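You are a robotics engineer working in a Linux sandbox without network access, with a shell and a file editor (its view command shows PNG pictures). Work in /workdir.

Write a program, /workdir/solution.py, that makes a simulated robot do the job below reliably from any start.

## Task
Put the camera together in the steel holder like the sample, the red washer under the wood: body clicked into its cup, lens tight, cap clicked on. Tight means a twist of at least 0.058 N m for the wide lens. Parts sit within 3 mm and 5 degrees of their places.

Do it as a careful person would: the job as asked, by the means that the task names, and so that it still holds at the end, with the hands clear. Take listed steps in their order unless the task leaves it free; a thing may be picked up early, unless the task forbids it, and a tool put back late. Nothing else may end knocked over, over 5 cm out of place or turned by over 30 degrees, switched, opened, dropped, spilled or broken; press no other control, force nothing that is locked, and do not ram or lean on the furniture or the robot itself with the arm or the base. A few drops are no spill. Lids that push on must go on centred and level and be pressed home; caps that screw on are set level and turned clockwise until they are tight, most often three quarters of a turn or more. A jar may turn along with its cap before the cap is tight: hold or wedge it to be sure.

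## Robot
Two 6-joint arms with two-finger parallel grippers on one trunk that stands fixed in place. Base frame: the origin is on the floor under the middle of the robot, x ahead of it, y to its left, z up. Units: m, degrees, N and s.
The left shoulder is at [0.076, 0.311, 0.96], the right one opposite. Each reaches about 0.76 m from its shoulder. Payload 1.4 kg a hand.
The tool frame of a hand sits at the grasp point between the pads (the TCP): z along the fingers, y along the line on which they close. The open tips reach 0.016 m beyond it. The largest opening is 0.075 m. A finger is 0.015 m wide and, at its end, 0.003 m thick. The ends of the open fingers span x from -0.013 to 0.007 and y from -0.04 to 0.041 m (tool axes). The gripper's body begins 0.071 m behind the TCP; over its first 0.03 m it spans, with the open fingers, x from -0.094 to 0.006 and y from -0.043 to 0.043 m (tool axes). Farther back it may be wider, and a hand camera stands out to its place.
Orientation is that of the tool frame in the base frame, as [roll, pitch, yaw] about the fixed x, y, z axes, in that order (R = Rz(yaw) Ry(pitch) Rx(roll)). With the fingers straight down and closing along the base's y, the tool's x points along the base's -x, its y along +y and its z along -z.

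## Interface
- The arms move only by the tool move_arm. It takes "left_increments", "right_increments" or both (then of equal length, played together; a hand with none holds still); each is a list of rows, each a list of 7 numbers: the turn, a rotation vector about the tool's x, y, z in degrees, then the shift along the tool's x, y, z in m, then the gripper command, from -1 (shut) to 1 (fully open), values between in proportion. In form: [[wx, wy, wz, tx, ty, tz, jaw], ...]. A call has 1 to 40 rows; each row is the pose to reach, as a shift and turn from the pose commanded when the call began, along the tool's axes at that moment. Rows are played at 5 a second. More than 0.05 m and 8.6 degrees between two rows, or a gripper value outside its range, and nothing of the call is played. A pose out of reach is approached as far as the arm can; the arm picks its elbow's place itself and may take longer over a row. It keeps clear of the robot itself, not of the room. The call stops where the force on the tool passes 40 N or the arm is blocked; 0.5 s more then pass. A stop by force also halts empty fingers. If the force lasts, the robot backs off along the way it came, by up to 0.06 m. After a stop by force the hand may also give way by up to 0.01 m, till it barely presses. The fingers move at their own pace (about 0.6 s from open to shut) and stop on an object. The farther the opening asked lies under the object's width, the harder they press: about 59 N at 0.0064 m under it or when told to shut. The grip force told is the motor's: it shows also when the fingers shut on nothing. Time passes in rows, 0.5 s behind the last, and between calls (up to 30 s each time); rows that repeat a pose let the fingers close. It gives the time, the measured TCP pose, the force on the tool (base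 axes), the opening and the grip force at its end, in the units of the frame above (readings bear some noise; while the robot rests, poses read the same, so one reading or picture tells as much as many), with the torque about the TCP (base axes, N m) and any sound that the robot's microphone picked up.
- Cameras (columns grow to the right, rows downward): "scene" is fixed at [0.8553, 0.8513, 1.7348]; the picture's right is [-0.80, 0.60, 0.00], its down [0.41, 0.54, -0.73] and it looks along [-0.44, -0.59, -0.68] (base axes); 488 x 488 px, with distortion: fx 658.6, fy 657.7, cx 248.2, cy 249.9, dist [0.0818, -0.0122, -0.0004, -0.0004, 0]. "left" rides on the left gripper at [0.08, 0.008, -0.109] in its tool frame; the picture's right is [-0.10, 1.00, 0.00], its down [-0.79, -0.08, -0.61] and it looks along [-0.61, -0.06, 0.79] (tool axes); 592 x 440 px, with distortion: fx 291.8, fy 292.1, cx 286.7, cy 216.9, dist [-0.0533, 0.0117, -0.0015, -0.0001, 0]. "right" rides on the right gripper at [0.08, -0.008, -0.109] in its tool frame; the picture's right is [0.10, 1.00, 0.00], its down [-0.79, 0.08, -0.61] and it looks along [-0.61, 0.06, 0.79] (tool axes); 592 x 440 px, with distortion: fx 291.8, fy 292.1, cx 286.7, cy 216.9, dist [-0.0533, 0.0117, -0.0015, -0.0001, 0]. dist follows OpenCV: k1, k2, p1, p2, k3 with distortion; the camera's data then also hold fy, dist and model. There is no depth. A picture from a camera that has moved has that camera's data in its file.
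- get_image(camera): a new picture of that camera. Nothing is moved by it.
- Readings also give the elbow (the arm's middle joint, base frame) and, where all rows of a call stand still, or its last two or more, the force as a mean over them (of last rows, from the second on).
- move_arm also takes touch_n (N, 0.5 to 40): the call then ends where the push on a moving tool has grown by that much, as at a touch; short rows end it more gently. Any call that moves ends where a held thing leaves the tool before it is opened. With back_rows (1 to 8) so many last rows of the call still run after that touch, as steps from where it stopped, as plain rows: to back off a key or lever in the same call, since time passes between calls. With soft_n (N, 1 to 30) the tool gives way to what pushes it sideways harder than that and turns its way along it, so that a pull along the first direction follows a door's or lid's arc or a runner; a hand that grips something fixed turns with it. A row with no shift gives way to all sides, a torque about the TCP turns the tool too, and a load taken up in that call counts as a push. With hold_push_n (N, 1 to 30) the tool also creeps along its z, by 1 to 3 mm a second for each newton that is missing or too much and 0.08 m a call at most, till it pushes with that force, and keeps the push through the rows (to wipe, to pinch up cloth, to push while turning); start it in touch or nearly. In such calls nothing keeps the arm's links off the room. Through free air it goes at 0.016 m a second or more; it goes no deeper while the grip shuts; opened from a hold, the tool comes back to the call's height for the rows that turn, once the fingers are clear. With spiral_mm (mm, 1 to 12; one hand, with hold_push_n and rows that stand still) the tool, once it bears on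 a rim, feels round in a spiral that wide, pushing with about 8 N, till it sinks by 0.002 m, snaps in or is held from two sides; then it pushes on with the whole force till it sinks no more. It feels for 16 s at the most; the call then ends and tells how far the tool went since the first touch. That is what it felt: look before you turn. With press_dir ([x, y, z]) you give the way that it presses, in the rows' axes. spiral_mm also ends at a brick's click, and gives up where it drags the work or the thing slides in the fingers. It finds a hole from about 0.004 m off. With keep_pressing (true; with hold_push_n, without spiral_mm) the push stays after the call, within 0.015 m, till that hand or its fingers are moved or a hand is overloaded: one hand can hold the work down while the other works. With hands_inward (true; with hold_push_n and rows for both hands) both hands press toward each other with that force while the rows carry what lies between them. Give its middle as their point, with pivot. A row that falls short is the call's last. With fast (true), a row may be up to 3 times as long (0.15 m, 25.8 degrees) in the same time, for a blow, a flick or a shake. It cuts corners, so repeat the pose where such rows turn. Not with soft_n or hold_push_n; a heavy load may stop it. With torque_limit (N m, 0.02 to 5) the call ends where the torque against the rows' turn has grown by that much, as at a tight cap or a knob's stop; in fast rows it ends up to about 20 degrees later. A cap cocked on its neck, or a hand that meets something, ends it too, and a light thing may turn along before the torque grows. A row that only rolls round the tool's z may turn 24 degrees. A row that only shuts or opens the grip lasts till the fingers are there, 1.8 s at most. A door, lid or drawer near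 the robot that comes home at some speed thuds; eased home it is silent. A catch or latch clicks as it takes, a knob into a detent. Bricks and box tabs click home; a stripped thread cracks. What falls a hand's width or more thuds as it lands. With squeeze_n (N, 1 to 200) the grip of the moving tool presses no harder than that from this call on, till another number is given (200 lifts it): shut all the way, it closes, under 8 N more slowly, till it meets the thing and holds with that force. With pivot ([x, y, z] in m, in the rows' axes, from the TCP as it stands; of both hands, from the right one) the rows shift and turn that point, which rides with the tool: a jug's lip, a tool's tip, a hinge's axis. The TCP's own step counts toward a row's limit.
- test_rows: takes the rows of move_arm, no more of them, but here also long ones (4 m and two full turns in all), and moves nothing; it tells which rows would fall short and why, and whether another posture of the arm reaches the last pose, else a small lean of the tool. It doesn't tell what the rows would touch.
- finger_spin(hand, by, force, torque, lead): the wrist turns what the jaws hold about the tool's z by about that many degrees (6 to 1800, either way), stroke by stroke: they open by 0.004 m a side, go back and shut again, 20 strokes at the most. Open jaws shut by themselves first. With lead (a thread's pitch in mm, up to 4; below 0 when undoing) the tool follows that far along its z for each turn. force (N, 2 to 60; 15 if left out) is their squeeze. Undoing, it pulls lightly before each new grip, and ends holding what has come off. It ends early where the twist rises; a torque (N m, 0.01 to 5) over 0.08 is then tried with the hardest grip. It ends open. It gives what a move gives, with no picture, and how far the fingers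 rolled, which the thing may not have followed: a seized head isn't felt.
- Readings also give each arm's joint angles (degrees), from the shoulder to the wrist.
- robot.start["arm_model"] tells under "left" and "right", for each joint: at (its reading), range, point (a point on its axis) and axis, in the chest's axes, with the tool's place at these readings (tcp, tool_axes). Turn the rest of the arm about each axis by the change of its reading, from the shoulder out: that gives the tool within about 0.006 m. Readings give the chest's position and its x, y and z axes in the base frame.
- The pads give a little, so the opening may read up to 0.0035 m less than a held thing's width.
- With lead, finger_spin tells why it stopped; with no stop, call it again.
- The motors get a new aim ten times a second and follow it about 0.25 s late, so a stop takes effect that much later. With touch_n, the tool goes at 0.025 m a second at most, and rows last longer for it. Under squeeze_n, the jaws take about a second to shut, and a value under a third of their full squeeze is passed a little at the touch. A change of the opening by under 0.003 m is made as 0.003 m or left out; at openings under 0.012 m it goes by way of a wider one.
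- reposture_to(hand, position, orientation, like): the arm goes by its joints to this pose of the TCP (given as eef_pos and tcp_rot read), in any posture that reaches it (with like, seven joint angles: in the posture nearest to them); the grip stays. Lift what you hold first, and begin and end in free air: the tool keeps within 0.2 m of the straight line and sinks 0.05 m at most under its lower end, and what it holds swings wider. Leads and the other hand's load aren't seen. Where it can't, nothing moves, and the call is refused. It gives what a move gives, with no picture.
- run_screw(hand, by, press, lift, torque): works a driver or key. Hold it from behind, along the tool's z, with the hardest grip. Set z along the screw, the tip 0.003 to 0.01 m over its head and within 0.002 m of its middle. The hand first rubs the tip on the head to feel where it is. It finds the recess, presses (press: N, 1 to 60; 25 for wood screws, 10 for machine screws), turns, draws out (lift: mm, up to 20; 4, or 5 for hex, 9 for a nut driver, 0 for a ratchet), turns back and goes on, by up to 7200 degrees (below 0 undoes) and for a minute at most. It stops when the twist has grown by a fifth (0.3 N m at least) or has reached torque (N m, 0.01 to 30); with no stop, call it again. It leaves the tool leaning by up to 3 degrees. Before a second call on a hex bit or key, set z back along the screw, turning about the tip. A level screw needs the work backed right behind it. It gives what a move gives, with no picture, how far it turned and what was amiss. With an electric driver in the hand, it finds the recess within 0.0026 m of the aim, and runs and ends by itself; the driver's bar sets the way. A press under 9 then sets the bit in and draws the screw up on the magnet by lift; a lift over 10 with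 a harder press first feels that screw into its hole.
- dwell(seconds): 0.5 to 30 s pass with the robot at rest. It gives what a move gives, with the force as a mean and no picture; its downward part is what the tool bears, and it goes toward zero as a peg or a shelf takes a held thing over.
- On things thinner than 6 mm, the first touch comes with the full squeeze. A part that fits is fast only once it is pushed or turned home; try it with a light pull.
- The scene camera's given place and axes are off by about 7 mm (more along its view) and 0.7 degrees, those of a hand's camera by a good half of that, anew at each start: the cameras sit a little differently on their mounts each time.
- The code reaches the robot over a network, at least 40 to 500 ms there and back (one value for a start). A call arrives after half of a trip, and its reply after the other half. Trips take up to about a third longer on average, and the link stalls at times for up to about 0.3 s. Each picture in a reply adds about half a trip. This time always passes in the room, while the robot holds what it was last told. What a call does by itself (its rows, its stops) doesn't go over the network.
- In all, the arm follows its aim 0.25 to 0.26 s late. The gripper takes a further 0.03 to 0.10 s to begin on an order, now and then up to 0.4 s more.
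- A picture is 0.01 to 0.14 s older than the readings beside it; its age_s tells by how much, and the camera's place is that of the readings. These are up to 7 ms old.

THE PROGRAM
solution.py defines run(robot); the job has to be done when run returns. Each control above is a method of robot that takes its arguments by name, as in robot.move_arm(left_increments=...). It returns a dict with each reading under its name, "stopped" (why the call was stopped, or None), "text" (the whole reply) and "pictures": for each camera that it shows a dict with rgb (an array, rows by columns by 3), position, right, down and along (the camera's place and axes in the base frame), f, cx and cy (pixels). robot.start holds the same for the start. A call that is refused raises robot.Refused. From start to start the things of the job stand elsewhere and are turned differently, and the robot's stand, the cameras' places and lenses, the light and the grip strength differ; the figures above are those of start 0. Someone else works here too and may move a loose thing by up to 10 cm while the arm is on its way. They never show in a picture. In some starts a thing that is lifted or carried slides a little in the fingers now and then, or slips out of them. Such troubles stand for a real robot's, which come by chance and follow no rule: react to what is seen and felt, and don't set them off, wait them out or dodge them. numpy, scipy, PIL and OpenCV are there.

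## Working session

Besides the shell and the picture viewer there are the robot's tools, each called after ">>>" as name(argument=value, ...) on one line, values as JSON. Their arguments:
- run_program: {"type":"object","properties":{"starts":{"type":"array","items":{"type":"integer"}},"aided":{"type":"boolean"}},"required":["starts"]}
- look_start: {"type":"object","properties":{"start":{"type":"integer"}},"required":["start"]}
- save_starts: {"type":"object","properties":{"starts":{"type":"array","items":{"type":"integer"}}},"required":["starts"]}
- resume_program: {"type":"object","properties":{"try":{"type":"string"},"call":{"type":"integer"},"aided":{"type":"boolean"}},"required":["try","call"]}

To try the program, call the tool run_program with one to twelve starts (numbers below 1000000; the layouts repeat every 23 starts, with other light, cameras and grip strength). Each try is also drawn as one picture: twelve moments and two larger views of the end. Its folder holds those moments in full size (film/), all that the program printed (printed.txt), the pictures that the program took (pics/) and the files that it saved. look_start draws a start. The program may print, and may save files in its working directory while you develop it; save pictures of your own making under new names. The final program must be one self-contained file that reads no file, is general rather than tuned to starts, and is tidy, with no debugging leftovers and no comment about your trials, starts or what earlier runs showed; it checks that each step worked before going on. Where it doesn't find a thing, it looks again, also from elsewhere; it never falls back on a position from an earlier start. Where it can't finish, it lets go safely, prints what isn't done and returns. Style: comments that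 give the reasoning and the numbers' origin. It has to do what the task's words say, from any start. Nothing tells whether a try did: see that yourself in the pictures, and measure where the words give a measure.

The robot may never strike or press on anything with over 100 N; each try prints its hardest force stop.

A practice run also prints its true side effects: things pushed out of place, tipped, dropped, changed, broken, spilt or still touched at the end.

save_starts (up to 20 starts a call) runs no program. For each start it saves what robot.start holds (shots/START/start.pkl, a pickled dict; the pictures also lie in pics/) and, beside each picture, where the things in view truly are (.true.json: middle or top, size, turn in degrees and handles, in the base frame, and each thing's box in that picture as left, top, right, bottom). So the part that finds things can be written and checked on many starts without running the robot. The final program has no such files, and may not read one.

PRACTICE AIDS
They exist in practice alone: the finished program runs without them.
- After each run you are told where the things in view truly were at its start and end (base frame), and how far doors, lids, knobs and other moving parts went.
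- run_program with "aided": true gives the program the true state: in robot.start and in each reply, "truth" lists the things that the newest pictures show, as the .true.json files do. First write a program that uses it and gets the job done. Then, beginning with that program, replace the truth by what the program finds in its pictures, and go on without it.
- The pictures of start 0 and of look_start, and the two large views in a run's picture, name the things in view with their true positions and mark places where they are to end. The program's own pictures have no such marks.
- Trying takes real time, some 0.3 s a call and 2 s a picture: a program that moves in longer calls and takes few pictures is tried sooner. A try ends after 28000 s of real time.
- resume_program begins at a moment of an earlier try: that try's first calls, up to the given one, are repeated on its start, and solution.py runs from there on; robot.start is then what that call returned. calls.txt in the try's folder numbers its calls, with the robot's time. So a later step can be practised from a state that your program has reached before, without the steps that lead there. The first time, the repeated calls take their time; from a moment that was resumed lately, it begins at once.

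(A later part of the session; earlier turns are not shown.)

```bash
cd /workdir; cat src/c_arm.py src/d_world.py
```

```text
# ---------------------------------------------------------------- the arms
# Joints here are: base turn, shoulder, elbow, wrist pitch, wrist swing, roll (degrees). Link sizes and ranges
# are those of robot.start["arm_model"]. The elbow's lower limit is raised to where the arm is straight.

SIDES = {"left": 1, "right": -1}
UPPER_ARM, FOREARM, WRIST_LINK = 0.264, np.array([0.245, 0, 0.06]), 0.074
TCP_FROM_WRIST = np.array([0.044, 0, 0.1663])
STRAIGHT_ELBOW = np.arctan2(FOREARM[2], FOREARM[0]) / DEG
JOINT_RANGE = np.array([(-110, 110), (-88, 118), (STRAIGHT_ELBOW, 175), (-88, 88), (-88, 88), (-118, 118)])
DOWN = np.diag([-1.0, 1, -1])
OPEN = 0.075


def spins(axis, degrees):
    """Rotation matrices about one coordinate axis, for any array of angles."""
    angle = np.asarray(degrees, float) * DEG
    out = np.zeros(angle.shape + (3, 3))
    i, j = (axis + 1) % 3, (axis + 2) % 3
    out[..., axis, axis] = 1
    out[..., i, i] = out[..., j, j] = np.cos(angle)
    out[..., j, i], out[..., i, j] = np.sin(angle), -np.sin(angle)
    return out


def leaning(towards, lean):
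    """Tool axes with the fingers lifted by lean from straight down towards a heading, closing level."""
    return spins(2, towards) @ spins(1, -np.asarray(lean)) @ DOWN


def chain(base, joints):
    """The tool's pose, and a point and the direction of each joint's axis, for any array of postures."""
    q1, q2, q3, q4, q5, q6 = np.moveaxis(np.asarray(joints, float), -1, 0)
    plane = spins(2, q1)
    shoulder = base + 0.02 * plane[..., 0]
    elbow = shoulder + UPPER_ARM * (plane @ spins(1, q2))[..., 2]
    wrist = elbow + plane @ spins(1, q2 + q3 - 90) @ FOREARM
    pitched = plane @ spins(1, q2 + q3 + q4 - 180)
    cross = wrist - WRIST_LINK * pitched[..., 2]
    axes = pitched @ spins(0, q5) @ spins(2, q6) @ DOWN
    points = np.stack([shoulder - 0.02 * plane[..., 0], shoulder, elbow, wrist, cross, cross], -2)
    lines = np.stack([plane[..., 2]] + 3 * [plane[..., 1]] + [pitched[..., 0], -axes[..., 2]], -2)
    return pose(cross + axes @ TCP_FROM_WRIST, axes), points, lines


def joint_rates(base, joints):
    """The tool's twist (6 rows) for one degree of each joint (6 columns)."""
    tool, points, lines = chain(base, joints)
    return np.vstack([np.cross(lines, tool[:3, 3] - points).T, lines.T]) * DEG


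def solve_joints(base, tools):
    """The elbow-up posture for any array of tool poses; a pose out of reach gives a straight elbow."""
    cross = tools[..., :3, 3] - tools[..., :3, :3] @ TCP_FROM_WRIST - base
    q1 = np.arctan2(cross[..., 1], cross[..., 0]) / DEG
    wrist = spins(2, -q1) @ tools[..., :3, :3] @ DOWN
    pitch = np.arctan2(wrist[..., 0, 2], wrist[..., 2, 2])
    out = np.hypot(cross[..., 0], cross[..., 1]) - 0.02 + WRIST_LINK * np.sin(pitch)
    up = cross[..., 2] + WRIST_LINK * np.cos(pitch)
    fore = np.linalg.norm(FOREARM)
    bend = np.arccos(np.clip((out ** 2 + up ** 2 - UPPER_ARM ** 2 - fore ** 2) / (2 * UPPER_ARM * fore), -1, 1))
    q2 = (np.arctan2(out, up) - np.arctan2(fore * np.sin(bend), UPPER_ARM + fore * np.cos(bend))) / DEG
    q3 = bend / DEG + STRAIGHT_ELBOW
    return np.stack([q1, q2, q3, pitch / DEG + 180 - q2 - q3, -np.arcsin(np.clip(wrist[..., 1, 2], -1, 1)) / DEG,
                     np.arctan2(wrist[..., 1, 0], wrist[..., 1, 1]) / DEG], -1)


def leeway(joints):
    """Degrees to the nearest joint limit. Near straight, the elbow's degrees buy little reach and count less."""
    room = np.minimum(joints - JOINT_RANGE[:, 0], JOINT_RANGE[:, 1] - joints)
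    room[..., 2] = 0.7 * (room[..., 2] - 14)
    return room.min(-1)


def strides(tools):
    """Shift (m) and turn (degrees) from each pose of a row of poses to the next."""
    turns = Rotation.from_matrix(tools[1:, :3, :3] @ tools[:-1, :3, :3].transpose(0, 2, 1)).magnitude() / DEG
    return np.linalg.norm(np.diff(tools[:, :3, 3], axis=0), axis=1), turns


class Lost(Exception):
    """A step didn't work out; the hand has to get clear and begin it anew."""


class Stuck(Exception):
    """The job can't be carried on."""


class Arm:
    """Drives one arm in joint space. Friction keeps each joint at rest within a band round its command, so the
    command leads by the band's edge in the direction of travel; the edges are learnt from every move."""

    # Command less reading (degrees) at which a joint just moves down (first row) or up (second row).
    BAND = np.array([(-0.3, -1.2, -0.5, -0.45, -0.37, -0.4), (0.3, 0.8, 0.42, 0.35, 0.37, 0.4)])
    # N m per degree, from pressing on the table: 80 N m/rad at the three large joints, 14 at the wrist.
    STIFFNESS = np.array([80, 80, 80, 14, 14, 14]) * DEG
    # The base joint's gear has this much play (degrees) to either side, which its reading doesn't show.
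    PLAY = 0.165

    def __init__(self, robot, side):
        self.robot, self.side = robot, side
        self.base = np.array(robot.start["chest position"]) + [0.06, 0.3 * SIDES[side], 0]
        self.band, self.lag, self.joints = self.BAND.copy(), 0.0, None
        self.opening, self.load, self.reports, self.other = OPEN, 0.0, [], None
        self.take(robot.start)
        self.command, self.adrift = self.read, True

    def take(self, reply):
        side = self.side
        self.read = pose(reply[side + "_eef_pos"],
                         Rotation.from_euler("xyz", reply[side + "_tcp_rot"], degrees=True).as_matrix())
        # Angles are rounded to 0.1 degree and the TCP to 0.1 mm; together they fix the joints to about 0.02 degree.
        turn_, shoulder, _, elbow, pitch, swing, roll = reply[side + "_joint angles"]
        rough = np.array([-SIDES[side] * turn_, shoulder, elbow, pitch, SIDES[side] * (swing - 90), SIDES[side] * roll])
        weights = np.r_[np.full(3, 0.7 / MM), np.full(3, 0.7 / DEG)]
        rates = weights[:, None] * joint_rates(self.base, rough)
        error = weights * twist_between(chain(self.base, rough)[0], self.read)
        before, self.joints = self.joints, rough + np.linalg.solve(rates.T @ rates + np.eye(6), rates.T @ error)
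        if before is not None:
            self.lag = np.clip(self.lag + self.joints[0] - before[0], -self.PLAY, self.PLAY)
        self.width, self.squeeze = reply[side + "_width"], reply[side + "_gripper_force"]
        self.twist = reply[side + "_wrist_torque"][2]

    def take_both(self, reply):
        """Every reply tells of both arms, and a stop of either sets both commands to about the measured poses.
        Rows count from the command, so it has to be known exactly, as it is again only after a jump."""
        self.reports += [line for line in reply["text"].split("\n") if line.startswith("heard") or "out of reach" in line]
        for arm in (self, self.other):
            arm.take(reply)
            if reply["stopped"]:
                arm.command, arm.adrift = arm.read, True

    def send(self, poses, **options):
        """One call through the commanded poses. Gives the reason if it was stopped or fell short."""
        steps = inverse(self.command) @ poses
        jaw = np.full(len(steps), np.clip(2 * self.opening / OPEN - 1, -1, 1))
        rows = np.c_[turn_of(steps[:, :3, :3]) / DEG, steps[:, :3, 3], jaw].round(7)
        try:
            reply = self.robot.move_arm(**{self.side + "_increments": rows.tolist()}, **options)
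        except self.robot.Refused as refusal:
            return f"refused: {refusal}"
        self.take_both(reply)
        stopped = reply["stopped"] or ("out of reach" if "out of reach" in reply["text"] else None)
        self.command, self.adrift = (self.read, True) if stopped else (poses[-1], self.adrift)
        return stopped

    def play(self, postures, **options):
        """A joint that would pass its limit stays just short of it, while the others go on.
        Where leads reverse, a step may be too long for one row (0.05 m, 8.6 degrees) and is divided."""
        postures = np.vstack([solve_joints(self.base, self.command), np.clip(postures, *(JOINT_RANGE + [0.3, -0.3]).T)])
        shifts, turns = strides(chain(self.base, postures)[0])
        pieces = np.maximum(shifts / 0.047, turns / 8.2).astype(int) + 1
        rows = np.vstack([np.linspace(a, b, n + 1)[1:] for a, b, n in zip(postures, postures[1:], pieces)])
        return self.send(chain(self.base, rows[:40])[0], **options) or (self.play(rows[40:], **options) if len(rows) > 40 else None)

    def jump(self, joints):
        """Goes to a posture by the robot's own means, which also fixes the command in absolute terms. Where
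        the robot declines that, the command merely stays a little uncertain."""
        goal = chain(self.base, joints)[0]
        angles = Rotation.from_matrix(goal[:3, :3]).as_euler("xyz", degrees=True)
        try:
            reply = self.robot.reposture_to(hand=self.side, position=goal[:3, 3].tolist(), orientation=angles.tolist())
        except self.robot.Refused:
            return
        self.take_both(reply)
        if not reply["stopped"]:
            self.command, self.adrift = goal, False

    def follow(self, way, pace, **options):
        """Moves through a list of postures, easing in and out, at most pace m a row (1 degree counts as 5 mm)."""
        way = np.vstack([self.joints, way])
        shifts, turns = strides(chain(self.base, way)[0])
        run = np.r_[0, np.cumsum(np.maximum(shifts, 5 * MM * turns) + 1e-7)]
        # A cosine profile peaks at 1.57 times its mean. Of a call's 40 rows, 30 are left for the way itself.
        count = int(np.ceil(1.57 * run[-1] / pace)) + 2
        marks = np.linspace(0, run[-1], count // 30 + 2)
        for start, end in zip(marks, marks[1:]):
            share = (1 - np.cos(np.linspace(0, np.pi, count // (len(marks) - 1) + 2)[1:])) / 2
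            part = np.stack([np.interp(start + (end - start) * share, run, column) for column in way.T], 1)
            stopped = self.lead_through(part, **options)
            if stopped:
                return stopped
        return None

    def lead_through(self, way, **options):
        steps = np.diff(np.vstack([self.joints, way]), axis=0)
        moving = np.abs(steps).sum(0) > 0.04
        # The first row takes up the slack, so that all joints set off together. Idle joints rest mid-band,
        # and so do all once they have arrived: there they neither creep nor lean on anything.
        steps, way = steps[[0, *range(len(way)), -1, -1, -1]], np.vstack([self.joints, way, way[[-1, -1, -1]]])
        leads = np.where(moving, np.where(steps > 0, self.band[1], self.band[0]), self.band.mean(0))
        leads[-1] = self.band.mean(0)
        stopped = self.play(way + leads + self.bend(self.load * UP), **options)
        self.missed = moving, (steps[-1] > 0).astype(int), way[-1] - self.joints
        return stopped

    def bend(self, force):
        """The lead at which the tool exerts a force (base axes)."""
        return joint_rates(self.base, self.joints)[:3].T @ force / DEG / self.STIFFNESS

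    def press(self, force):
        """Presses straight down, briefly: the soft joints need a lead of 8 mm a newton, and a lead of over 0.1 m
        that lasts is taken for a blocked arm."""
        rest = self.joints + self.band.mean(0)
        return self.play([rest + self.bend(-share * force * UP) for share in np.array([1, 2, 3, 3, 2, 1, 0, 0]) / 3])

    def learn_band(self):
        """After a move through free air, what a joint has missed its goal by is partly chance and partly an
        error in the band's edge. A change of load shifts both edges alike, so the other edge follows a little.
        The elbow and the wrist's pitch scatter most, and so are slowest to be believed."""
        moving, upward, missed = self.missed
        for j in np.flatnonzero(moving):
            error = np.clip(missed[j], -0.4, 0.4) * (0.1 if j in (2, 3) else 0.25)
            self.band[upward[j], j] += error
            self.band[1 - upward[j], j] += error / 3
        self.band += 0.02 * (self.BAND - self.band)

    def set_fingers(self, opening, **options):
        """Opens or shuts, and waits until the fingers are there or press on something."""
        self.opening = opening
        for _ in range(3):
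            self.send(np.array([self.command] * 2), **options)
            if abs(self.width - opening) < 2 * MM or (self.squeeze > 2 and opening < self.width):
                break


# ---------------------------------------------------------------- where everything is

def spread_of(shift, turn_degrees):
    """Covariance of a twist from its standard deviations in mm and degrees (one for all axes, or three)."""
    return np.diag(np.r_[np.ones(3) * shift * MM, np.ones(3) * turn_degrees * DEG] ** 2)


def about_point(rates, offset):
    """The same twists, taken about a point at offset from their origin."""
    return np.vstack([rates[:3] - cross_matrix(offset) @ rates[3:], rates[3:]])


def best_fit(fits):
    return max(fits, key=lambda fit: fit.score, default=SimpleNamespace(score=0))


class World:
    """One Kalman filter over the arms' errors, the cameras' mounts and the poses of all things. Each camera or
    thing hangs on a parent (None for the room), so that a part follows the hand or the holder that bears it."""

    # An arm's errors: six joint offsets and six passing joint errors (degrees), the wrist's droop when the hand
    # is level (degrees), a factor on the base joint's play, and a shift of the whole arm (m).
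    ARM_MEAN = np.r_[0, -0.6, 0.3, 1.2, 0, 0, np.zeros(6), 0.8, 1, 0, 0, -2 * MM]
    PASSING = np.array([0.08, 0.1, 0.12, 0.2, 0.2, 0.2])
    ARM_SPREAD = np.r_[0.5, 0.8, 1.0, 2.7, 1.8, 2.0, PASSING, 0.3, 0.4, np.full(3, 4 * MM)]
    # What one picture can't be trusted below, however many edge points agree: the shapes aren't exact.
    FLOOR = spread_of(0.15, 0.15)

    def __init__(self, robot, arms):
        self.robot, self.arms = robot, arms
        self.slot, size = {}, 0
        for name in [*arms, "scene", *(side + " camera" for side in arms), *SHAPES]:
            length = len(self.ARM_MEAN) if name in arms else 6
            self.slot[name], size = slice(size, size + length), size + length
        self.cov = np.zeros((size, size))
        self.state, self.parent, self.known_joints, self.whites = {}, {}, {}, {}
        # The hand's poses at which a step with the present part has failed, and its name if it has fallen.
        self.mishaps, self.fallen = [], None
        # Where missing parts were last, or seem to be.
        self.leads = {}
        for side, arm in arms.items():
            # The joint offsets leave the TCP about true in the rest posture, which ties the shift to them.
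            tie = np.eye(len(self.ARM_MEAN))
            tie[-3:, :6] = -joint_rates(arm.base, [0, 5, 95, 80, 0, 0])[:3]
            self.state[side] = tie @ self.ARM_MEAN
            self.cov[self.slot[side], self.slot[side]] = tie * self.ARM_SPREAD ** 2 @ tie.T
            self.known_joints[side] = arm.joints
            mount = inverse(arm.read) @ Picture(robot.start["pictures"][side]).read
            self.put(side + " camera", side, mount, spread_of(4.5, 0.3), local=True)
        self.put("scene", None, Picture(robot.start["pictures"]["scene"]).read, spread_of(8, 0.7))

    def put(self, name, parent, where, spread, local=False):
        """Starts a thing afresh at a pose; spread is its covariance on the parent, in the parent's axes."""
        self.state[name] = where if local else inverse(self.pose(parent)) @ where
        self.parent[name] = parent
        self.cov[self.slot[name]] = self.cov[:, self.slot[name]] = 0
        self.doubt(name, spread)

    def doubt(self, name, spread):
        self.cov[self.slot[name], self.slot[name]] += spread

    def forget(self, name):
        self.state.pop(name, None)

    def lose(self, name):
        self.leads[name] = self.pose(name)[:3, 3] * [1, 1, 0] + BOARD_HEIGHT * UP
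        self.forget(name)

    def told(self, words):
        """How often the robot has reported something since work on the present part began."""
        return sum(words in line for arm in self.arms.values() for line in arm.reports)

    def things(self):
        return [name for name in SHAPES if name in self.state]

    def built(self):
        """The parts that sit in the holder."""
        return [name for name in SEATS if name in self.state and self.parent[name] == BEARERS[name]]

    def scene(self, without=()):
        poses = {name: self.pose(name) for name in self.things() if name not in without}
        return [(name, solid, where @ solid.frame) for name, where in poses.items() for solid in SHAPES[name]]

    def joint_errors(self, side, joints):
        """The matrix that turns an arm's errors into true less read joint angles."""
        mix = np.hstack([np.eye(6), np.eye(6), np.zeros((6, 5))])
        mix[3, 12] = -np.sin((joints[1:4].sum() - 180) * DEG) * np.cos(joints[4] * DEG)
        mix[0, 13] = -self.arms[side].lag
        return mix

    def tool(self, side, joints):
        """Where the tool truly is at these joint readings."""
        errors = self.state[side]
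        return chain(self.arms[side].base + errors[-3:], joints + self.joint_errors(side, joints) @ errors)[0]

    def postures(self, side, tools):
        """The joint readings at which the tool truly has these poses."""
        errors = self.state[side]
        true = solve_joints(self.arms[side].base + errors[-3:], tools)
        joints = true - errors[:6] - errors[6:12]
        joints[..., 3] += errors[12] * np.sin((joints[..., 1:4].sum(-1) - 180) * DEG) * np.cos(joints[..., 4] * DEG)
        joints[..., 0] += errors[13] * self.arms[side].lag
        return joints

    def pose(self, name):
        if name is None:
            return np.eye(4)
        if name in self.arms:
            return self.tool(name, self.arms[name].joints)
        return self.pose(self.parent[name]) @ self.state[name]

    def rates(self, name):
        """The twist of a thing in the room for each of the filter's errors."""
        out = np.zeros((6, len(self.cov)))
        if name in self.arms:
            # Taken at the readings: rates that followed the estimate would feign knowledge of an arm at rest.
            arm = self.arms[name]
            out[:, self.slot[name]] = joint_rates(arm.base, arm.joints) @ self.joint_errors(name, arm.joints)
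            out[:3, self.slot[name]][:, -3:] = np.eye(3)
        elif name is not None:
            axes = self.pose(self.parent[name])[:3, :3]
            out = about_point(self.rates(self.parent[name]), axes @ self.state[name][:3, 3])
            out[:, self.slot[name]] += np.kron(np.eye(2), axes)
        return out

    def relative_rates(self, name, other):
        return self.rates(name) - about_point(self.rates(other), self.pose(name)[:3, 3] - self.pose(other)[:3, 3])

    def corrected(self, state, errors):
        return {name: value + errors[self.slot[name]] if name in self.arms else twisted(value, errors[self.slot[name]])
                for name, value in state.items()}

    def confine(self, name, other, point, axis, play):
        """Takes it as measured that a point of a thing lies within play of the other's middle, along one of its axes."""
        here, frame = self.pose(name), self.pose(other)
        lever = here[:3, :3] @ point
        row = frame[:3, axis] @ about_point(self.relative_rates(name, other), lever)[:3]
        gain = self.cov @ row / (row @ self.cov @ row + play ** 2 / 3)
        self.state = self.corrected(self.state, -gain * (frame[:3, axis] @ (here[:3, 3] + lever - frame[:3, 3])))
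        self.cov = self.cov - np.outer(gain, row @ self.cov)

    def catch_up(self, side):
        """The passing joint errors fade into new ones as the joints move, within some ten degrees."""
        moved = np.abs(self.arms[side].joints - self.known_joints[side])
        self.known_joints[side] = self.arms[side].joints
        kept = np.exp(-(moved + 0.3 * moved.max()) / 10)
        rows = np.arange(len(self.cov))[self.slot[side]][6:12]
        self.state[side] = self.state[side] * np.r_[np.ones(6), kept, np.ones(5)]
        self.cov[rows] *= kept[:, None]
        self.cov[:, rows] *= kept
        self.cov[rows, rows] += (1 - kept ** 2) * self.PASSING ** 2

    def picture(self, camera, data=None):
        """A new picture of "scene", "left" or "right"; it may be fitted as long as that arm hasn't moved."""
        picture = Picture(data or self.robot.get_image(camera=camera)["pictures"][camera])
        picture.camera = camera + " camera" if camera in self.arms else camera
        if camera in self.arms:
            for side in self.arms:
                self.catch_up(side)
            self.hide_grippers(picture)
        return picture

    def hide_grippers(self, picture):
        back = inverse(self.pose(picture.camera))
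        picture.hidden = np.maximum(*(gripper_mask(picture, back @ self.pose(side), arm.width, side == self.parent[picture.camera])
                                      for side, arm in self.arms.items()))

    def outline(self, picture, names):
        camera = self.pose(picture.camera)
        if names[0] in self.arms:
            return FingerOutline(picture, camera, names[0], self.pose(names[0]), self.arms[names[0]].width)
        # Little shows of a part in the other hand, so its edges are sampled more closely.
        across = self.parent[names[0]] in self.arms and self.parent[names[0]] != self.parent[picture.camera]
        return Outline(picture, camera, self.scene(), names, 2.0 if across else 3.5)

    def twist_rates(self, picture, outline, names):
        """Pixel shifts of the outline for the twists of the things against the camera: [point, axis, twist]."""
        rates = pixel_rates(picture, self.pose(picture.camera), outline.points)
        out = np.zeros((len(rates), 2, 6 * len(names)))
        for i, name in enumerate(names):
            own = outline.owner == name
            lever = outline.points[own] - self.pose(name)[:3, 3]
            out[own, :, 6 * i:6 * i + 6] = np.concatenate([rates[own], np.cross(lever[:, None], rates[own])], 2)
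        return out

    def trials(self, picture, names, tries=3):
        """A few fits of some things' outlines to a picture, not yet adopted; none if they are out of sight."""
        outline = self.outline(picture, names)
        if len(outline.points) < 9:
            return []
        link = np.vstack([self.relative_rates(name, picture.camera) for name in names])
        spread = link @ self.cov @ link.T + np.kron(np.eye(len(names)), self.FLOOR)
        starts, stride = likely_twists(picture, outline, self.twist_rates(picture, outline, names), spread, tries)
        if names[0] in SEATS:
            # A part's distance shows only in its apparent size, which errs alike in picture after picture.
            ray = self.pose(names[0])[:3, 3] - self.pose(picture.camera)[:3, 3]
            spread[:3, :3] += np.outer(ray, ray) * (1.5 * MM / np.ptp(HULLS[names[0]], axis=0).max()) ** 2
        prior = np.linalg.inv(spread)
        gain = self.cov @ link.T @ prior
        kept, fits = self.state, []
        for twist in starts:
            for sigma in [s for s in (6.0, 4.0, 2.5) if s < 1.3 * stride] + [1.5, 0.9, 0.7]:
                drawn = link @ gain @ twist
                self.state = self.corrected(kept, gain @ twist)
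                outline = self.outline(picture, names)
                if len(outline.points) < 9:
                    break
                rates = np.einsum("ni,nim->nm", outline.normals, self.twist_rates(picture, outline, names))
                offsets, weights = outline.search(picture, int(2.5 * sigma + 1))
                for _ in range(3):
                    target, trust = matched(offsets, weights, rates @ (twist - drawn), sigma)
                    # Neighbouring points err alike, so each counts with twice its own scatter.
                    weighted = rates.T * trust / (2 * sigma) ** 2
                    twist = np.linalg.solve(prior + weighted @ rates, weighted @ (target + rates @ drawn))
            else:
                learnt = spread - np.linalg.inv(prior + weighted @ rates)
                fits.append(SimpleNamespace(score=trust.sum() / (len(trust) + 10) - 0.002 * twist @ prior @ twist,
                                            state=self.corrected(kept, gain @ twist), cov=self.cov - gain @ learnt @ gain.T,
                                            owner=outline.owner, trust=trust, outline=outline))
        self.state = kept
        return fits

    def adopt(self, fit):
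        self.state, self.cov = fit.state, (fit.cov + fit.cov.T) / 2

    def fit(self, picture, names, least=0.3):
        """Fits things to a picture and adopts the result if enough of their outline lies on edges."""
        fit = best_fit(self.trials(picture, names))
        if fit.score > least:
            self.adopt(fit)
        return fit.score > least
```

```bash
cd /workdir; cat src/e_find.py
```

```text
# ---------------------------------------------------------------- finding things

def find_board(world, picture):
    """Looks for the white board on the brown table, anywhere in front of the robot. True if it is found."""
    cell, corner = 4 * MM, np.array([0.1, -0.75])
    x, y = np.meshgrid(corner[0] + cell * np.arange(225), corner[1] + cell * np.arange(375), indexing="ij")
    local = carry(inverse(world.pose(picture.camera)), np.c_[x.ravel(), y.ravel(), np.full(x.size, BOARD_HEIGHT)])
    colour = picture.sample(picture.project(local).reshape(*x.shape, 2))
    # Red less blue, over brightness: about 0 on the board and 0.6 on the table.
    brown = np.clip(colour[..., 1] / (colour[..., 0] + 20) / 0.2 - 1.2, -1, 1) * picture.shows(local).reshape(x.shape)
    u, v = np.meshgrid(*2 * [cell * np.arange(-88, 89)], indexing="ij")
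    seeds = []
    for yaw in range(-21, 22, 3):
        inside = np.abs(np.stack([u, v], -1) @ about_z(yaw)[:2, :2]) - SHAPES["board"][0].high[:2]
        rim = np.sign(inside.max(-1)) * (np.abs(inside.max(-1)) < 16 * MM)
        match = cv2.matchTemplate(brown.astype(np.float32), rim.astype(np.float32), cv2.TM_CCORR)
        at = corner + cell * (np.array(np.unravel_index(match.argmax(), match.shape)) + 88)
        seeds.append((match.max(), pose([*at, BOARD_HEIGHT], about_z(yaw))))
    world.put("board", None, max(seeds, key=lambda seed: seed[0])[1], spread_of([20, 20, 1], [0.1, 0.1, 2.5]))
    for name, (x, y) in FIXTURES.items():
        world.put(name, "board", pose([x * MM, y * MM, 0]), spread_of([2, 2, 0.1], [0.05, 0.05, 1]), local=True)
    if world.fit(picture, ["board", *FIXTURES], 0.35):
        return True
    for name in ("board", *FIXTURES):
        world.forget(name)
    return False


def take_bearings(world, picture):
    """Corrects the camera's pose by the board and what stands on it. Half of the holder's outline or more lies on
    edges as a rule; with under a third someone may have moved it, and it is looked for within 0.1 m."""
    stack = ["holder", *world.built()]
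    fit = best_fit(world.trials(picture, ["board", "sample", *stack]))
    support = fit.trust[np.isin(fit.owner, stack)] if fit.score else []
    if len(support) > 100 and support.mean() < 0.33:
        world.fit(picture, ["board", "sample"])
        state, cov, fits = world.state, world.cov, []
        for x, y in itertools.product(np.linspace(-0.1, 0.1, 9), repeat=2):
            world.state, world.cov = dict(state), cov.copy()
            world.put("holder", "board", shifted(state["holder"], [x, y, 0]), spread_of([13, 13, 0.1], [0.05, 0.05, 12]), local=True)
            fits += world.trials(picture, stack, 1)
        world.state, world.cov = state, cov
        if best_fit(fits).score > 0.45:
            world.adopt(best_fit(fits))
    elif fit.score > 0.3:
        world.adopt(fit)


# The paints' colours against the board's white, as logarithms of brightness, red over blue and green over both:
# mean and scatter of pixels sampled from hand and scene pictures under several lights.
TINTS = {"dark": [(-1.5, 0, -0.03), (0.38, 0.2, 0.1)], "white": [(-0.25, -0.02, 0), (0.33, 0.12, 0.05)],
         "table": [(-0.55, 0.64, 0.04), (0.3, 0.14, 0.045)], "wood": [(-1.1, 0.78, -0.045), (0.33, 0.15, 0.045)],
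         "blue": [(-0.85, -1.15, -0.08), (0.5, 0.33, 0.12)], "red": [(-1.1, 1.4, -0.6), (0.5, 0.35, 0.2)],
         "brass": [(-0.45, 1.2, 0.32), (0.6, 0.3, 0.13)]}
# Paints of known things that could pass for a part's paint, in the shade at least.
LOOKALIKES = {"dark": ("dark", "black", "steel"), "wood": ("wood", "pale"), "brass": ("brass", "pale"),
              "blue": ("blue",), "red": ("red",)}

# How far a first match may be off (mm, degrees), for a part that lies level and for one tipped over an edge.
LYING, TIPPED = spread_of([4, 4, 0.5], [1, 1, 10]), spread_of([4, 4, 2], [6, 6, 10])
# The ways a part may be tipped: not at all, or by up to 32 degrees to any side.
TILTS = np.array([np.eye(3)] + [turn(about_z(axis)[:, 0] * angle * DEG) for angle in range(2, 33, 2) for axis in range(0, 360, 15)])
# From beyond this (m) the smaller parts are under 20 px wide, too few to tell how they lie.
SIGHT = 0.45


def paint_shares(world, picture):
    """For each paint, how likely each pixel is to show it."""
    if picture.shares is None:
        camera, scene = world.pose(picture.camera), world.scene()
        points = carry(world.pose("board"), [(x, y, 0) for x in np.arange(-0.11, 0.12, 0.01) for y in np.arange(-0.28, 0.29, 0.01)])
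        points = points[picture.shows(carry(inverse(camera), points))]
        bare = [scene[i][1].paint == "white" for i in cast(scene, camera[:3, 3], unit(points - camera[:3, 3]))[1]]
        if sum(bare) > 40 or picture.camera not in world.whites:
            u, v = np.round(picture.project(carry(inverse(camera), points[bare]))).astype(int).T
            colours = picture.rgb[v, u] if sum(bare) > 40 else picture.rgb.reshape(-1, 3)
            world.whites[picture.camera] = np.median(colours[colours.sum(1) >= np.median(colours.sum(1))], axis=0)
        smooth = cv2.GaussianBlur(picture.rgb.astype(np.float32), (0, 0), 0.9)
        tint = (np.log((smooth + 8) / (world.whites[picture.camera] + 8)) @ OPPONENT.T).astype(np.float32)
        # Black holes count as dark, and glare as white.
        tint[..., 0] = np.clip(tint[..., 0], -1.6, 0)
        odds = {paint: np.exp(-0.5 * (((tint - np.float32(mean)) / np.float32(scatter)) ** 2).sum(2)) / float(np.prod(scatter))
                for paint, (mean, scatter) in TINTS.items()}
        total = sum(odds.values()) + 0.02
        picture.shares = {paint: value / total for paint, value in odds.items()}
    return picture.shares


def likeness(world, picture, name):
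    """How well the colours bear out a part's pose: the share of its paint where it should show, less the share
    close around it. Also gives how much of the part is in sight, and how much of its surroundings."""
    camera, paint = world.pose(picture.camera), SHAPES[name][0].paint
    local = carry(inverse(camera) @ world.pose(name), HULLS[name])
    if not picture.shows(local).any() or local[:, 2].min() < 0.02:
        return 0, 0, 0
    low, high = picture.project(local).min(0), picture.project(local).max(0)
    step = max(np.sqrt(np.prod(high - low)) / 36, 1)
    pixels = np.stack(np.meshgrid(*[np.arange(a - 5 * step, b + 5 * step, step) for a, b in zip(low, high)]), -1)
    local, shape, scene = picture.rays(pixels.reshape(-1, 2)), pixels.shape[:2], world.scene()
    rays, shown = local @ camera[:3, :3].T, picture.shows(local).reshape(shape)
    whole = (cast([entry for entry in scene if entry[0] == name], camera[:3, 3], rays)[1] >= 0).reshape(shape)
    first = cast(scene, camera[:3, 3], rays)[1].reshape(shape)
    seen = shown & (np.array([entry[0] for entry in scene] + [""])[first] == name)
    paints = np.array([entry[1].paint for entry in scene] + ["table"])[first]
    near, far = (cv2.dilate(whole.astype(np.uint8), np.ones((size, size), np.uint8)) > 0 for size in (3, 9))
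    inside, around = seen & (paints != "steel"), shown & far & ~near & ~np.isin(paints, LOOKALIKES[paint])
    shares = paint_shares(world, picture)
    own = picture.sample(pixels, shares[paint])
    # Wood where the board should be gives away the wood's own hole, which looks much like the lens.
    odd = np.maximum(own, picture.sample(pixels, shares["wood"]) * (paints == "white"))
    fit = own[inside].sum() / (inside.sum() + 3) - odd[around].sum() / (around.sum() + 3)
    return fit, seen.sum() / (whole.sum() + 1), shown[far & ~near].sum() / ((far & ~near).sum() + 1)


def judged(world, picture, name, tries=2):
    """A part's fit to a picture, not yet adopted, with the sum of what edges and colours say for it as its worth:
    1.2 to 1.7 for a part in plain view, and under 0.9 for most false matches."""
    fits, before = world.trials(picture, [name], tries), world.state
    for fit in fits:
        world.state = fit.state
        colour, fit.in_sight, fit.framed = likeness(world, picture, name)
        fit.worth = fit.score + colour
    world.state = before
    return max(fits, key=lambda fit: fit.worth, default=SimpleNamespace(worth=0, score=0, in_sight=0, framed=0))


def best_of(world, picture, name, parent, starts, whole):
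    """Tries a part at some poses on a parent, each with its spread and a bonus, and gives the best match.
    With whole, a part that is cut off by the picture's edge or the gripper counts less: it could be any length."""
    best = SimpleNamespace(worth=0)
    for where, spread, bonus in starts:
        world.put(name, parent, where, spread, local=True)
        fit = judged(world, picture, name)
        worth = fit.worth + bonus - whole * (2 * max(0.9 - fit.framed, 0) + max(0.7 - fit.in_sight, 0))
        if fit.score and worth > best.worth:
            best = SimpleNamespace(worth=worth, where=fit.state[name], spread=spread)
        world.forget(name)
    return best


def surface(scene, points, side):
    """Heights of the topmost (side 1) or lowest (side -1) face on the plumb lines through some points."""
    eye = points.mean(0) + side * 10 * UP
    rays = unit(points - eye)
    return eye[2] + rays[:, 2] * cast(scene, eye, rays)[0]


def settled(name, guess, eye, scene):
    """How a part that seems to lie level on the board at guess may truly rest on the scene (all in the board's
    frame): at some height on the line of sight, tilted so that its middle is lowest. Near the bound between two
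    ways, 6 mm aside, both are given."""
    hull = carry(guess, HULLS[name])
    middle, foot = hull.mean(0), hull.mean(0) * [1, 1, 0]
    x, y = np.meshgrid(*(np.arange(low, high, 2.5 * MM) for low, high in zip(hull.min(0)[:2], hull.max(0)[:2])))
    points = np.c_[x.ravel(), y.ravel(), np.zeros(x.size)]
    points[:, 2] = surface([(name, solid, guess @ solid.frame) for solid in SHAPES[name]], points, -1)
    points = points[np.isfinite(points[:, 2])] - foot
    rises, ways = points @ TILTS[:, 2].T, []
    for aside, height in itertools.product([(0, 0, 0), (1, 0, 0), (-1, 0, 0), (0, 1, 0), (0, -1, 0)], np.arange(-8, 44, 4) * MM):
        place = foot + (eye - middle) * height / (eye - middle)[2] + 6 * MM * np.array(aside)
        floor = np.maximum(surface(scene, (points + place) * [1, 1, 0], 1), TABLE_HEIGHT - BOARD_HEIGHT)
        heights = (floor[:, None] - rises).max(0)
        best = np.argmin(heights + middle[2] * TILTS[:, 2, 2] + 0.3 * MM * TILTS[:, 2, :2].any(1))
        # At the steepest tilt it would slide off whatever it leans on.
        if abs(heights[best] - height) < 2.1 * MM and TILTS[best, 2, 2] > np.cos(31 * DEG):
            way = pose([*place[:2], heights[best]], TILTS[best]) @ shifted(guess, -foot)
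            if all(angle_between(way[2, :3], other[2, :3]) > 9 or abs(way[2, 3] - other[2, 3]) > 5 * MM for other in ways):
                ways.append(way)
    return ways


def guesses(world, picture, name):
    """Poses on the board (best first) at which a part's silhouette covers a patch of its paint."""
    paint, board = SHAPES[name][0].paint, world.pose("board")
    view = inverse(world.pose(picture.camera)) @ board
    eye = inverse(view)[:3, 3]

    def silhouette(canvas, point_sets, corner=0):
        for points in point_sets:
            if (carry(view, points)[:, 2] > 0.02).all():
                pixels = picture.project(carry(view, points)) - corner
                cv2.fillConvexPoly(canvas, cv2.convexHull(np.round(8 * pixels).astype(np.int32)), 1, shift=3)
        return canvas

    def spot(pixel, height):
        ray = picture.rays(pixel)[0] @ view[:3, :3]
        return eye + ray * (height - eye[2]) / min(ray[2], -0.05)

    known = [carry(inverse(board) @ frame, solid.hull) for _, solid, frame in world.scene([name]) if solid.paint in LOOKALIKES[paint]]
    blind = cv2.dilate(silhouette(picture.hidden.copy(), known), np.ones((5, 5), np.uint8)) > 0
    evidence = np.where(blind, 0, 2 * paint_shares(world, picture)[paint] - 1).astype(np.float32)
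    patches = cv2.morphologyEx((evidence > 0).astype(np.uint8), cv2.MORPH_OPEN, np.ones((3, 3), np.uint8))
    _, _, boxes, middles = cv2.connectedComponentsWithStats(patches)
    found, reach = [], np.linalg.norm(np.ptp(HULLS[name], axis=0))
    for (x, y, width, height, area), middle in zip(boxes[1:], middles[1:]):
        place = spot(middle, 10 * MM)
        scale = picture.focal[0] / np.linalg.norm(place - eye)
        # Parts lie on the board or, when moved or let fall, up to some 12 cm beside it.
        if (np.abs(place[:2]) > [0.25, 0.43]).any() or area < 0.04 * (reach * scale) ** 2 or np.linalg.norm(place - eye) > SIGHT:
            continue
        size = int(reach * scale * 0.8) + 6
        window = np.pad(evidence, size)[y:y + height + 2 * size + 1, x:x + width + 2 * size + 1]
        for rest, cost in resting_poses(name):
            centre = carry(rest, HULLS[name]).mean(0)
            where = shifted(rest, spot(middle, centre[2]) - centre)
            inside = silhouette(np.zeros((2 * size + 1,) * 2, np.uint8),
                                [carry(where @ solid.frame, solid.hull) for solid in SHAPES[name]], middle - size)
            around = cv2.dilate(inside, np.ones((2 * int(3 * MM * scale) + 3,) * 2, np.uint8)) - inside
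            match = cv2.matchTemplate(window, np.float32(inside / (inside.sum() + 1) - around / (around.sum() + 1)), cv2.TM_CCORR)
            best = np.array(np.unravel_index(match.argmax(), match.shape))[::-1] + [x, y]
            found.append((match.max() / 2 - 0.02 * cost, shifted(rest, spot(best, centre[2]) - centre)))
    return [where for match, where in sorted(found, key=lambda f: -f[0]) if match > 0.25]


def best_match(world, picture, name):
    back, starts, tried = inverse(world.pose("board")), [], []
    eye = (back @ world.pose(picture.camera))[:3, 3]
    # Only a part that has fallen can lie on other things than the board and the table.
    under = [(owner, solid, back @ frame) for owner, solid, frame in world.scene([name]) if name == world.fallen or solid.paint == "white"]
    for guess in guesses(world, picture, name):
        hull = carry(guess, HULLS[name])
        if len(tried) < 4 and all(np.linalg.norm(hull[:, None] - other, axis=2).min(1).max() > 9 * MM for other in tried):
            tried.append(hull)
            for where in settled(name, guess, eye, under):
                level = where[2, :3] @ guess[2, :3] > 0.9999
                starts.append((where, LYING if level else TIPPED, 0.05 * level))
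            # One view can't tell a ring on its post from one lying just behind it, which the post rules out.
            if name in POSTS and np.linalg.norm(guess[:2, 3] - np.array(POSTS[name]) * MM) < 25 * MM:
                starts.append((pose(np.array([*POSTS[name], POST_HEIGHT]) * MM), spread_of([1.5, 1.5, 0.5], [1, 1, 1]), 0.3))
    return best_of(world, picture, name, "board", starts, whole=True)


def search(world, picture, names, least):
    """Looks for loose parts in a picture and adds those found to the world. The dark parts resemble each other,
    so the best match is always taken first, and its pixels are then spoken for."""
    missing, best = list(names), {}
    while missing:
        best.update({name: best_match(world, picture, name) for name in missing if name not in best})
        name = max(missing, key=lambda n: best[n].worth)
        if best[name].worth < least:
            world.leads.update({name: carry(world.pose("board"), best[name].where[:3, 3]) for name in missing if best[name].worth > 0.7})
            return
        world.put(name, "board", best[name].where, best[name].spread, local=True)
        if world.fit(picture, [name]) and name == "cup":
            orient_cup(world, picture)
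        missing.remove(name)
        best = {other: match for other, match in best.items()
                if name != "wood" and SHAPES[other][0].paint != SHAPES[name][0].paint}


def refresh(world, picture, name):
    """Corrects a loose part by a picture and gives the match's worth. The part may have been moved, and from afar
    a standing cup can pass for a lying one, so a middling fit has to hold its own against a fresh search."""
    world.doubt(name, spread_of([1.2, 1.2, 0.2], [0.6, 0.6, 1.5]))
    fit, state, cov = judged(world, picture, name), dict(world.state), world.cov.copy()
    if fit.worth < 1.35:
        least = max(fit.worth + 0.2, 1.15)
        world.forget(name)
        search(world, picture, [name], least)
        if name in world.state:
            return least
        world.state, world.cov = state, cov
    if fit.worth > 0.75:
        world.adopt(fit)
        if name == "cup":
            orient_cup(world, picture)
    return fit.worth


def review(world, picture, names, least=1.15):
    """Corrects the loose parts that are in plain view, and looks anew for those that aren't where they were."""
    for name in [name for name in names if name in world.state]:
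        near = np.linalg.norm((world.pose(name) - world.pose(picture.camera))[:3, 3]) < SIGHT
        if near and likeness(world, picture, name)[1] > 0.7 and refresh(world, picture, name) < 0.7:
            world.lose(name)
    search(world, picture, [name for name in names if name not in world.state], least)


def orient_cup(world, picture):
    """The cup's outline is the same both ways round, but its three white rings lie nearer to its closed end.
    Each ring that shows adds up to 0.1 in favour of one way."""
    view = inverse(world.pose(picture.camera)) @ world.pose("cup")
    angles = (heading(inverse(view)[:3, 3]) + np.arange(-50, 51, 5)) * DEG
    heights, radius, length = np.arange(0, 35.6, 0.25), SHAPES["cup"][0].r, SHAPES["cup"][0].high[2] / MM
    points = carry(view, [(radius * np.cos(a), radius * np.sin(a), z * MM) for z in heights for a in angles])
    bright = np.log(picture.sample(picture.project(points).reshape(len(heights), -1, 2))[..., 0] + 8)
    ridge = bright - np.maximum(np.roll(bright, 7, 0), np.roll(bright, -7, 0))
    shown = picture.shows(points).reshape(ridge.shape)
    ridge = np.clip((ridge * shown).sum(1) / (shown.sum(1) + 1), 0, 0.1)
    same, other = (max(np.interp(rings + shift, heights, ridge).sum() for shift in np.arange(-1.5, 1.6, 0.25))
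                   for rings in (CUP_RINGS, length - CUP_RINGS))
    if other > same + 0.1:
        world.state["cup"] = world.state["cup"] @ pose([0, 0, length * MM], about_y(180))
```

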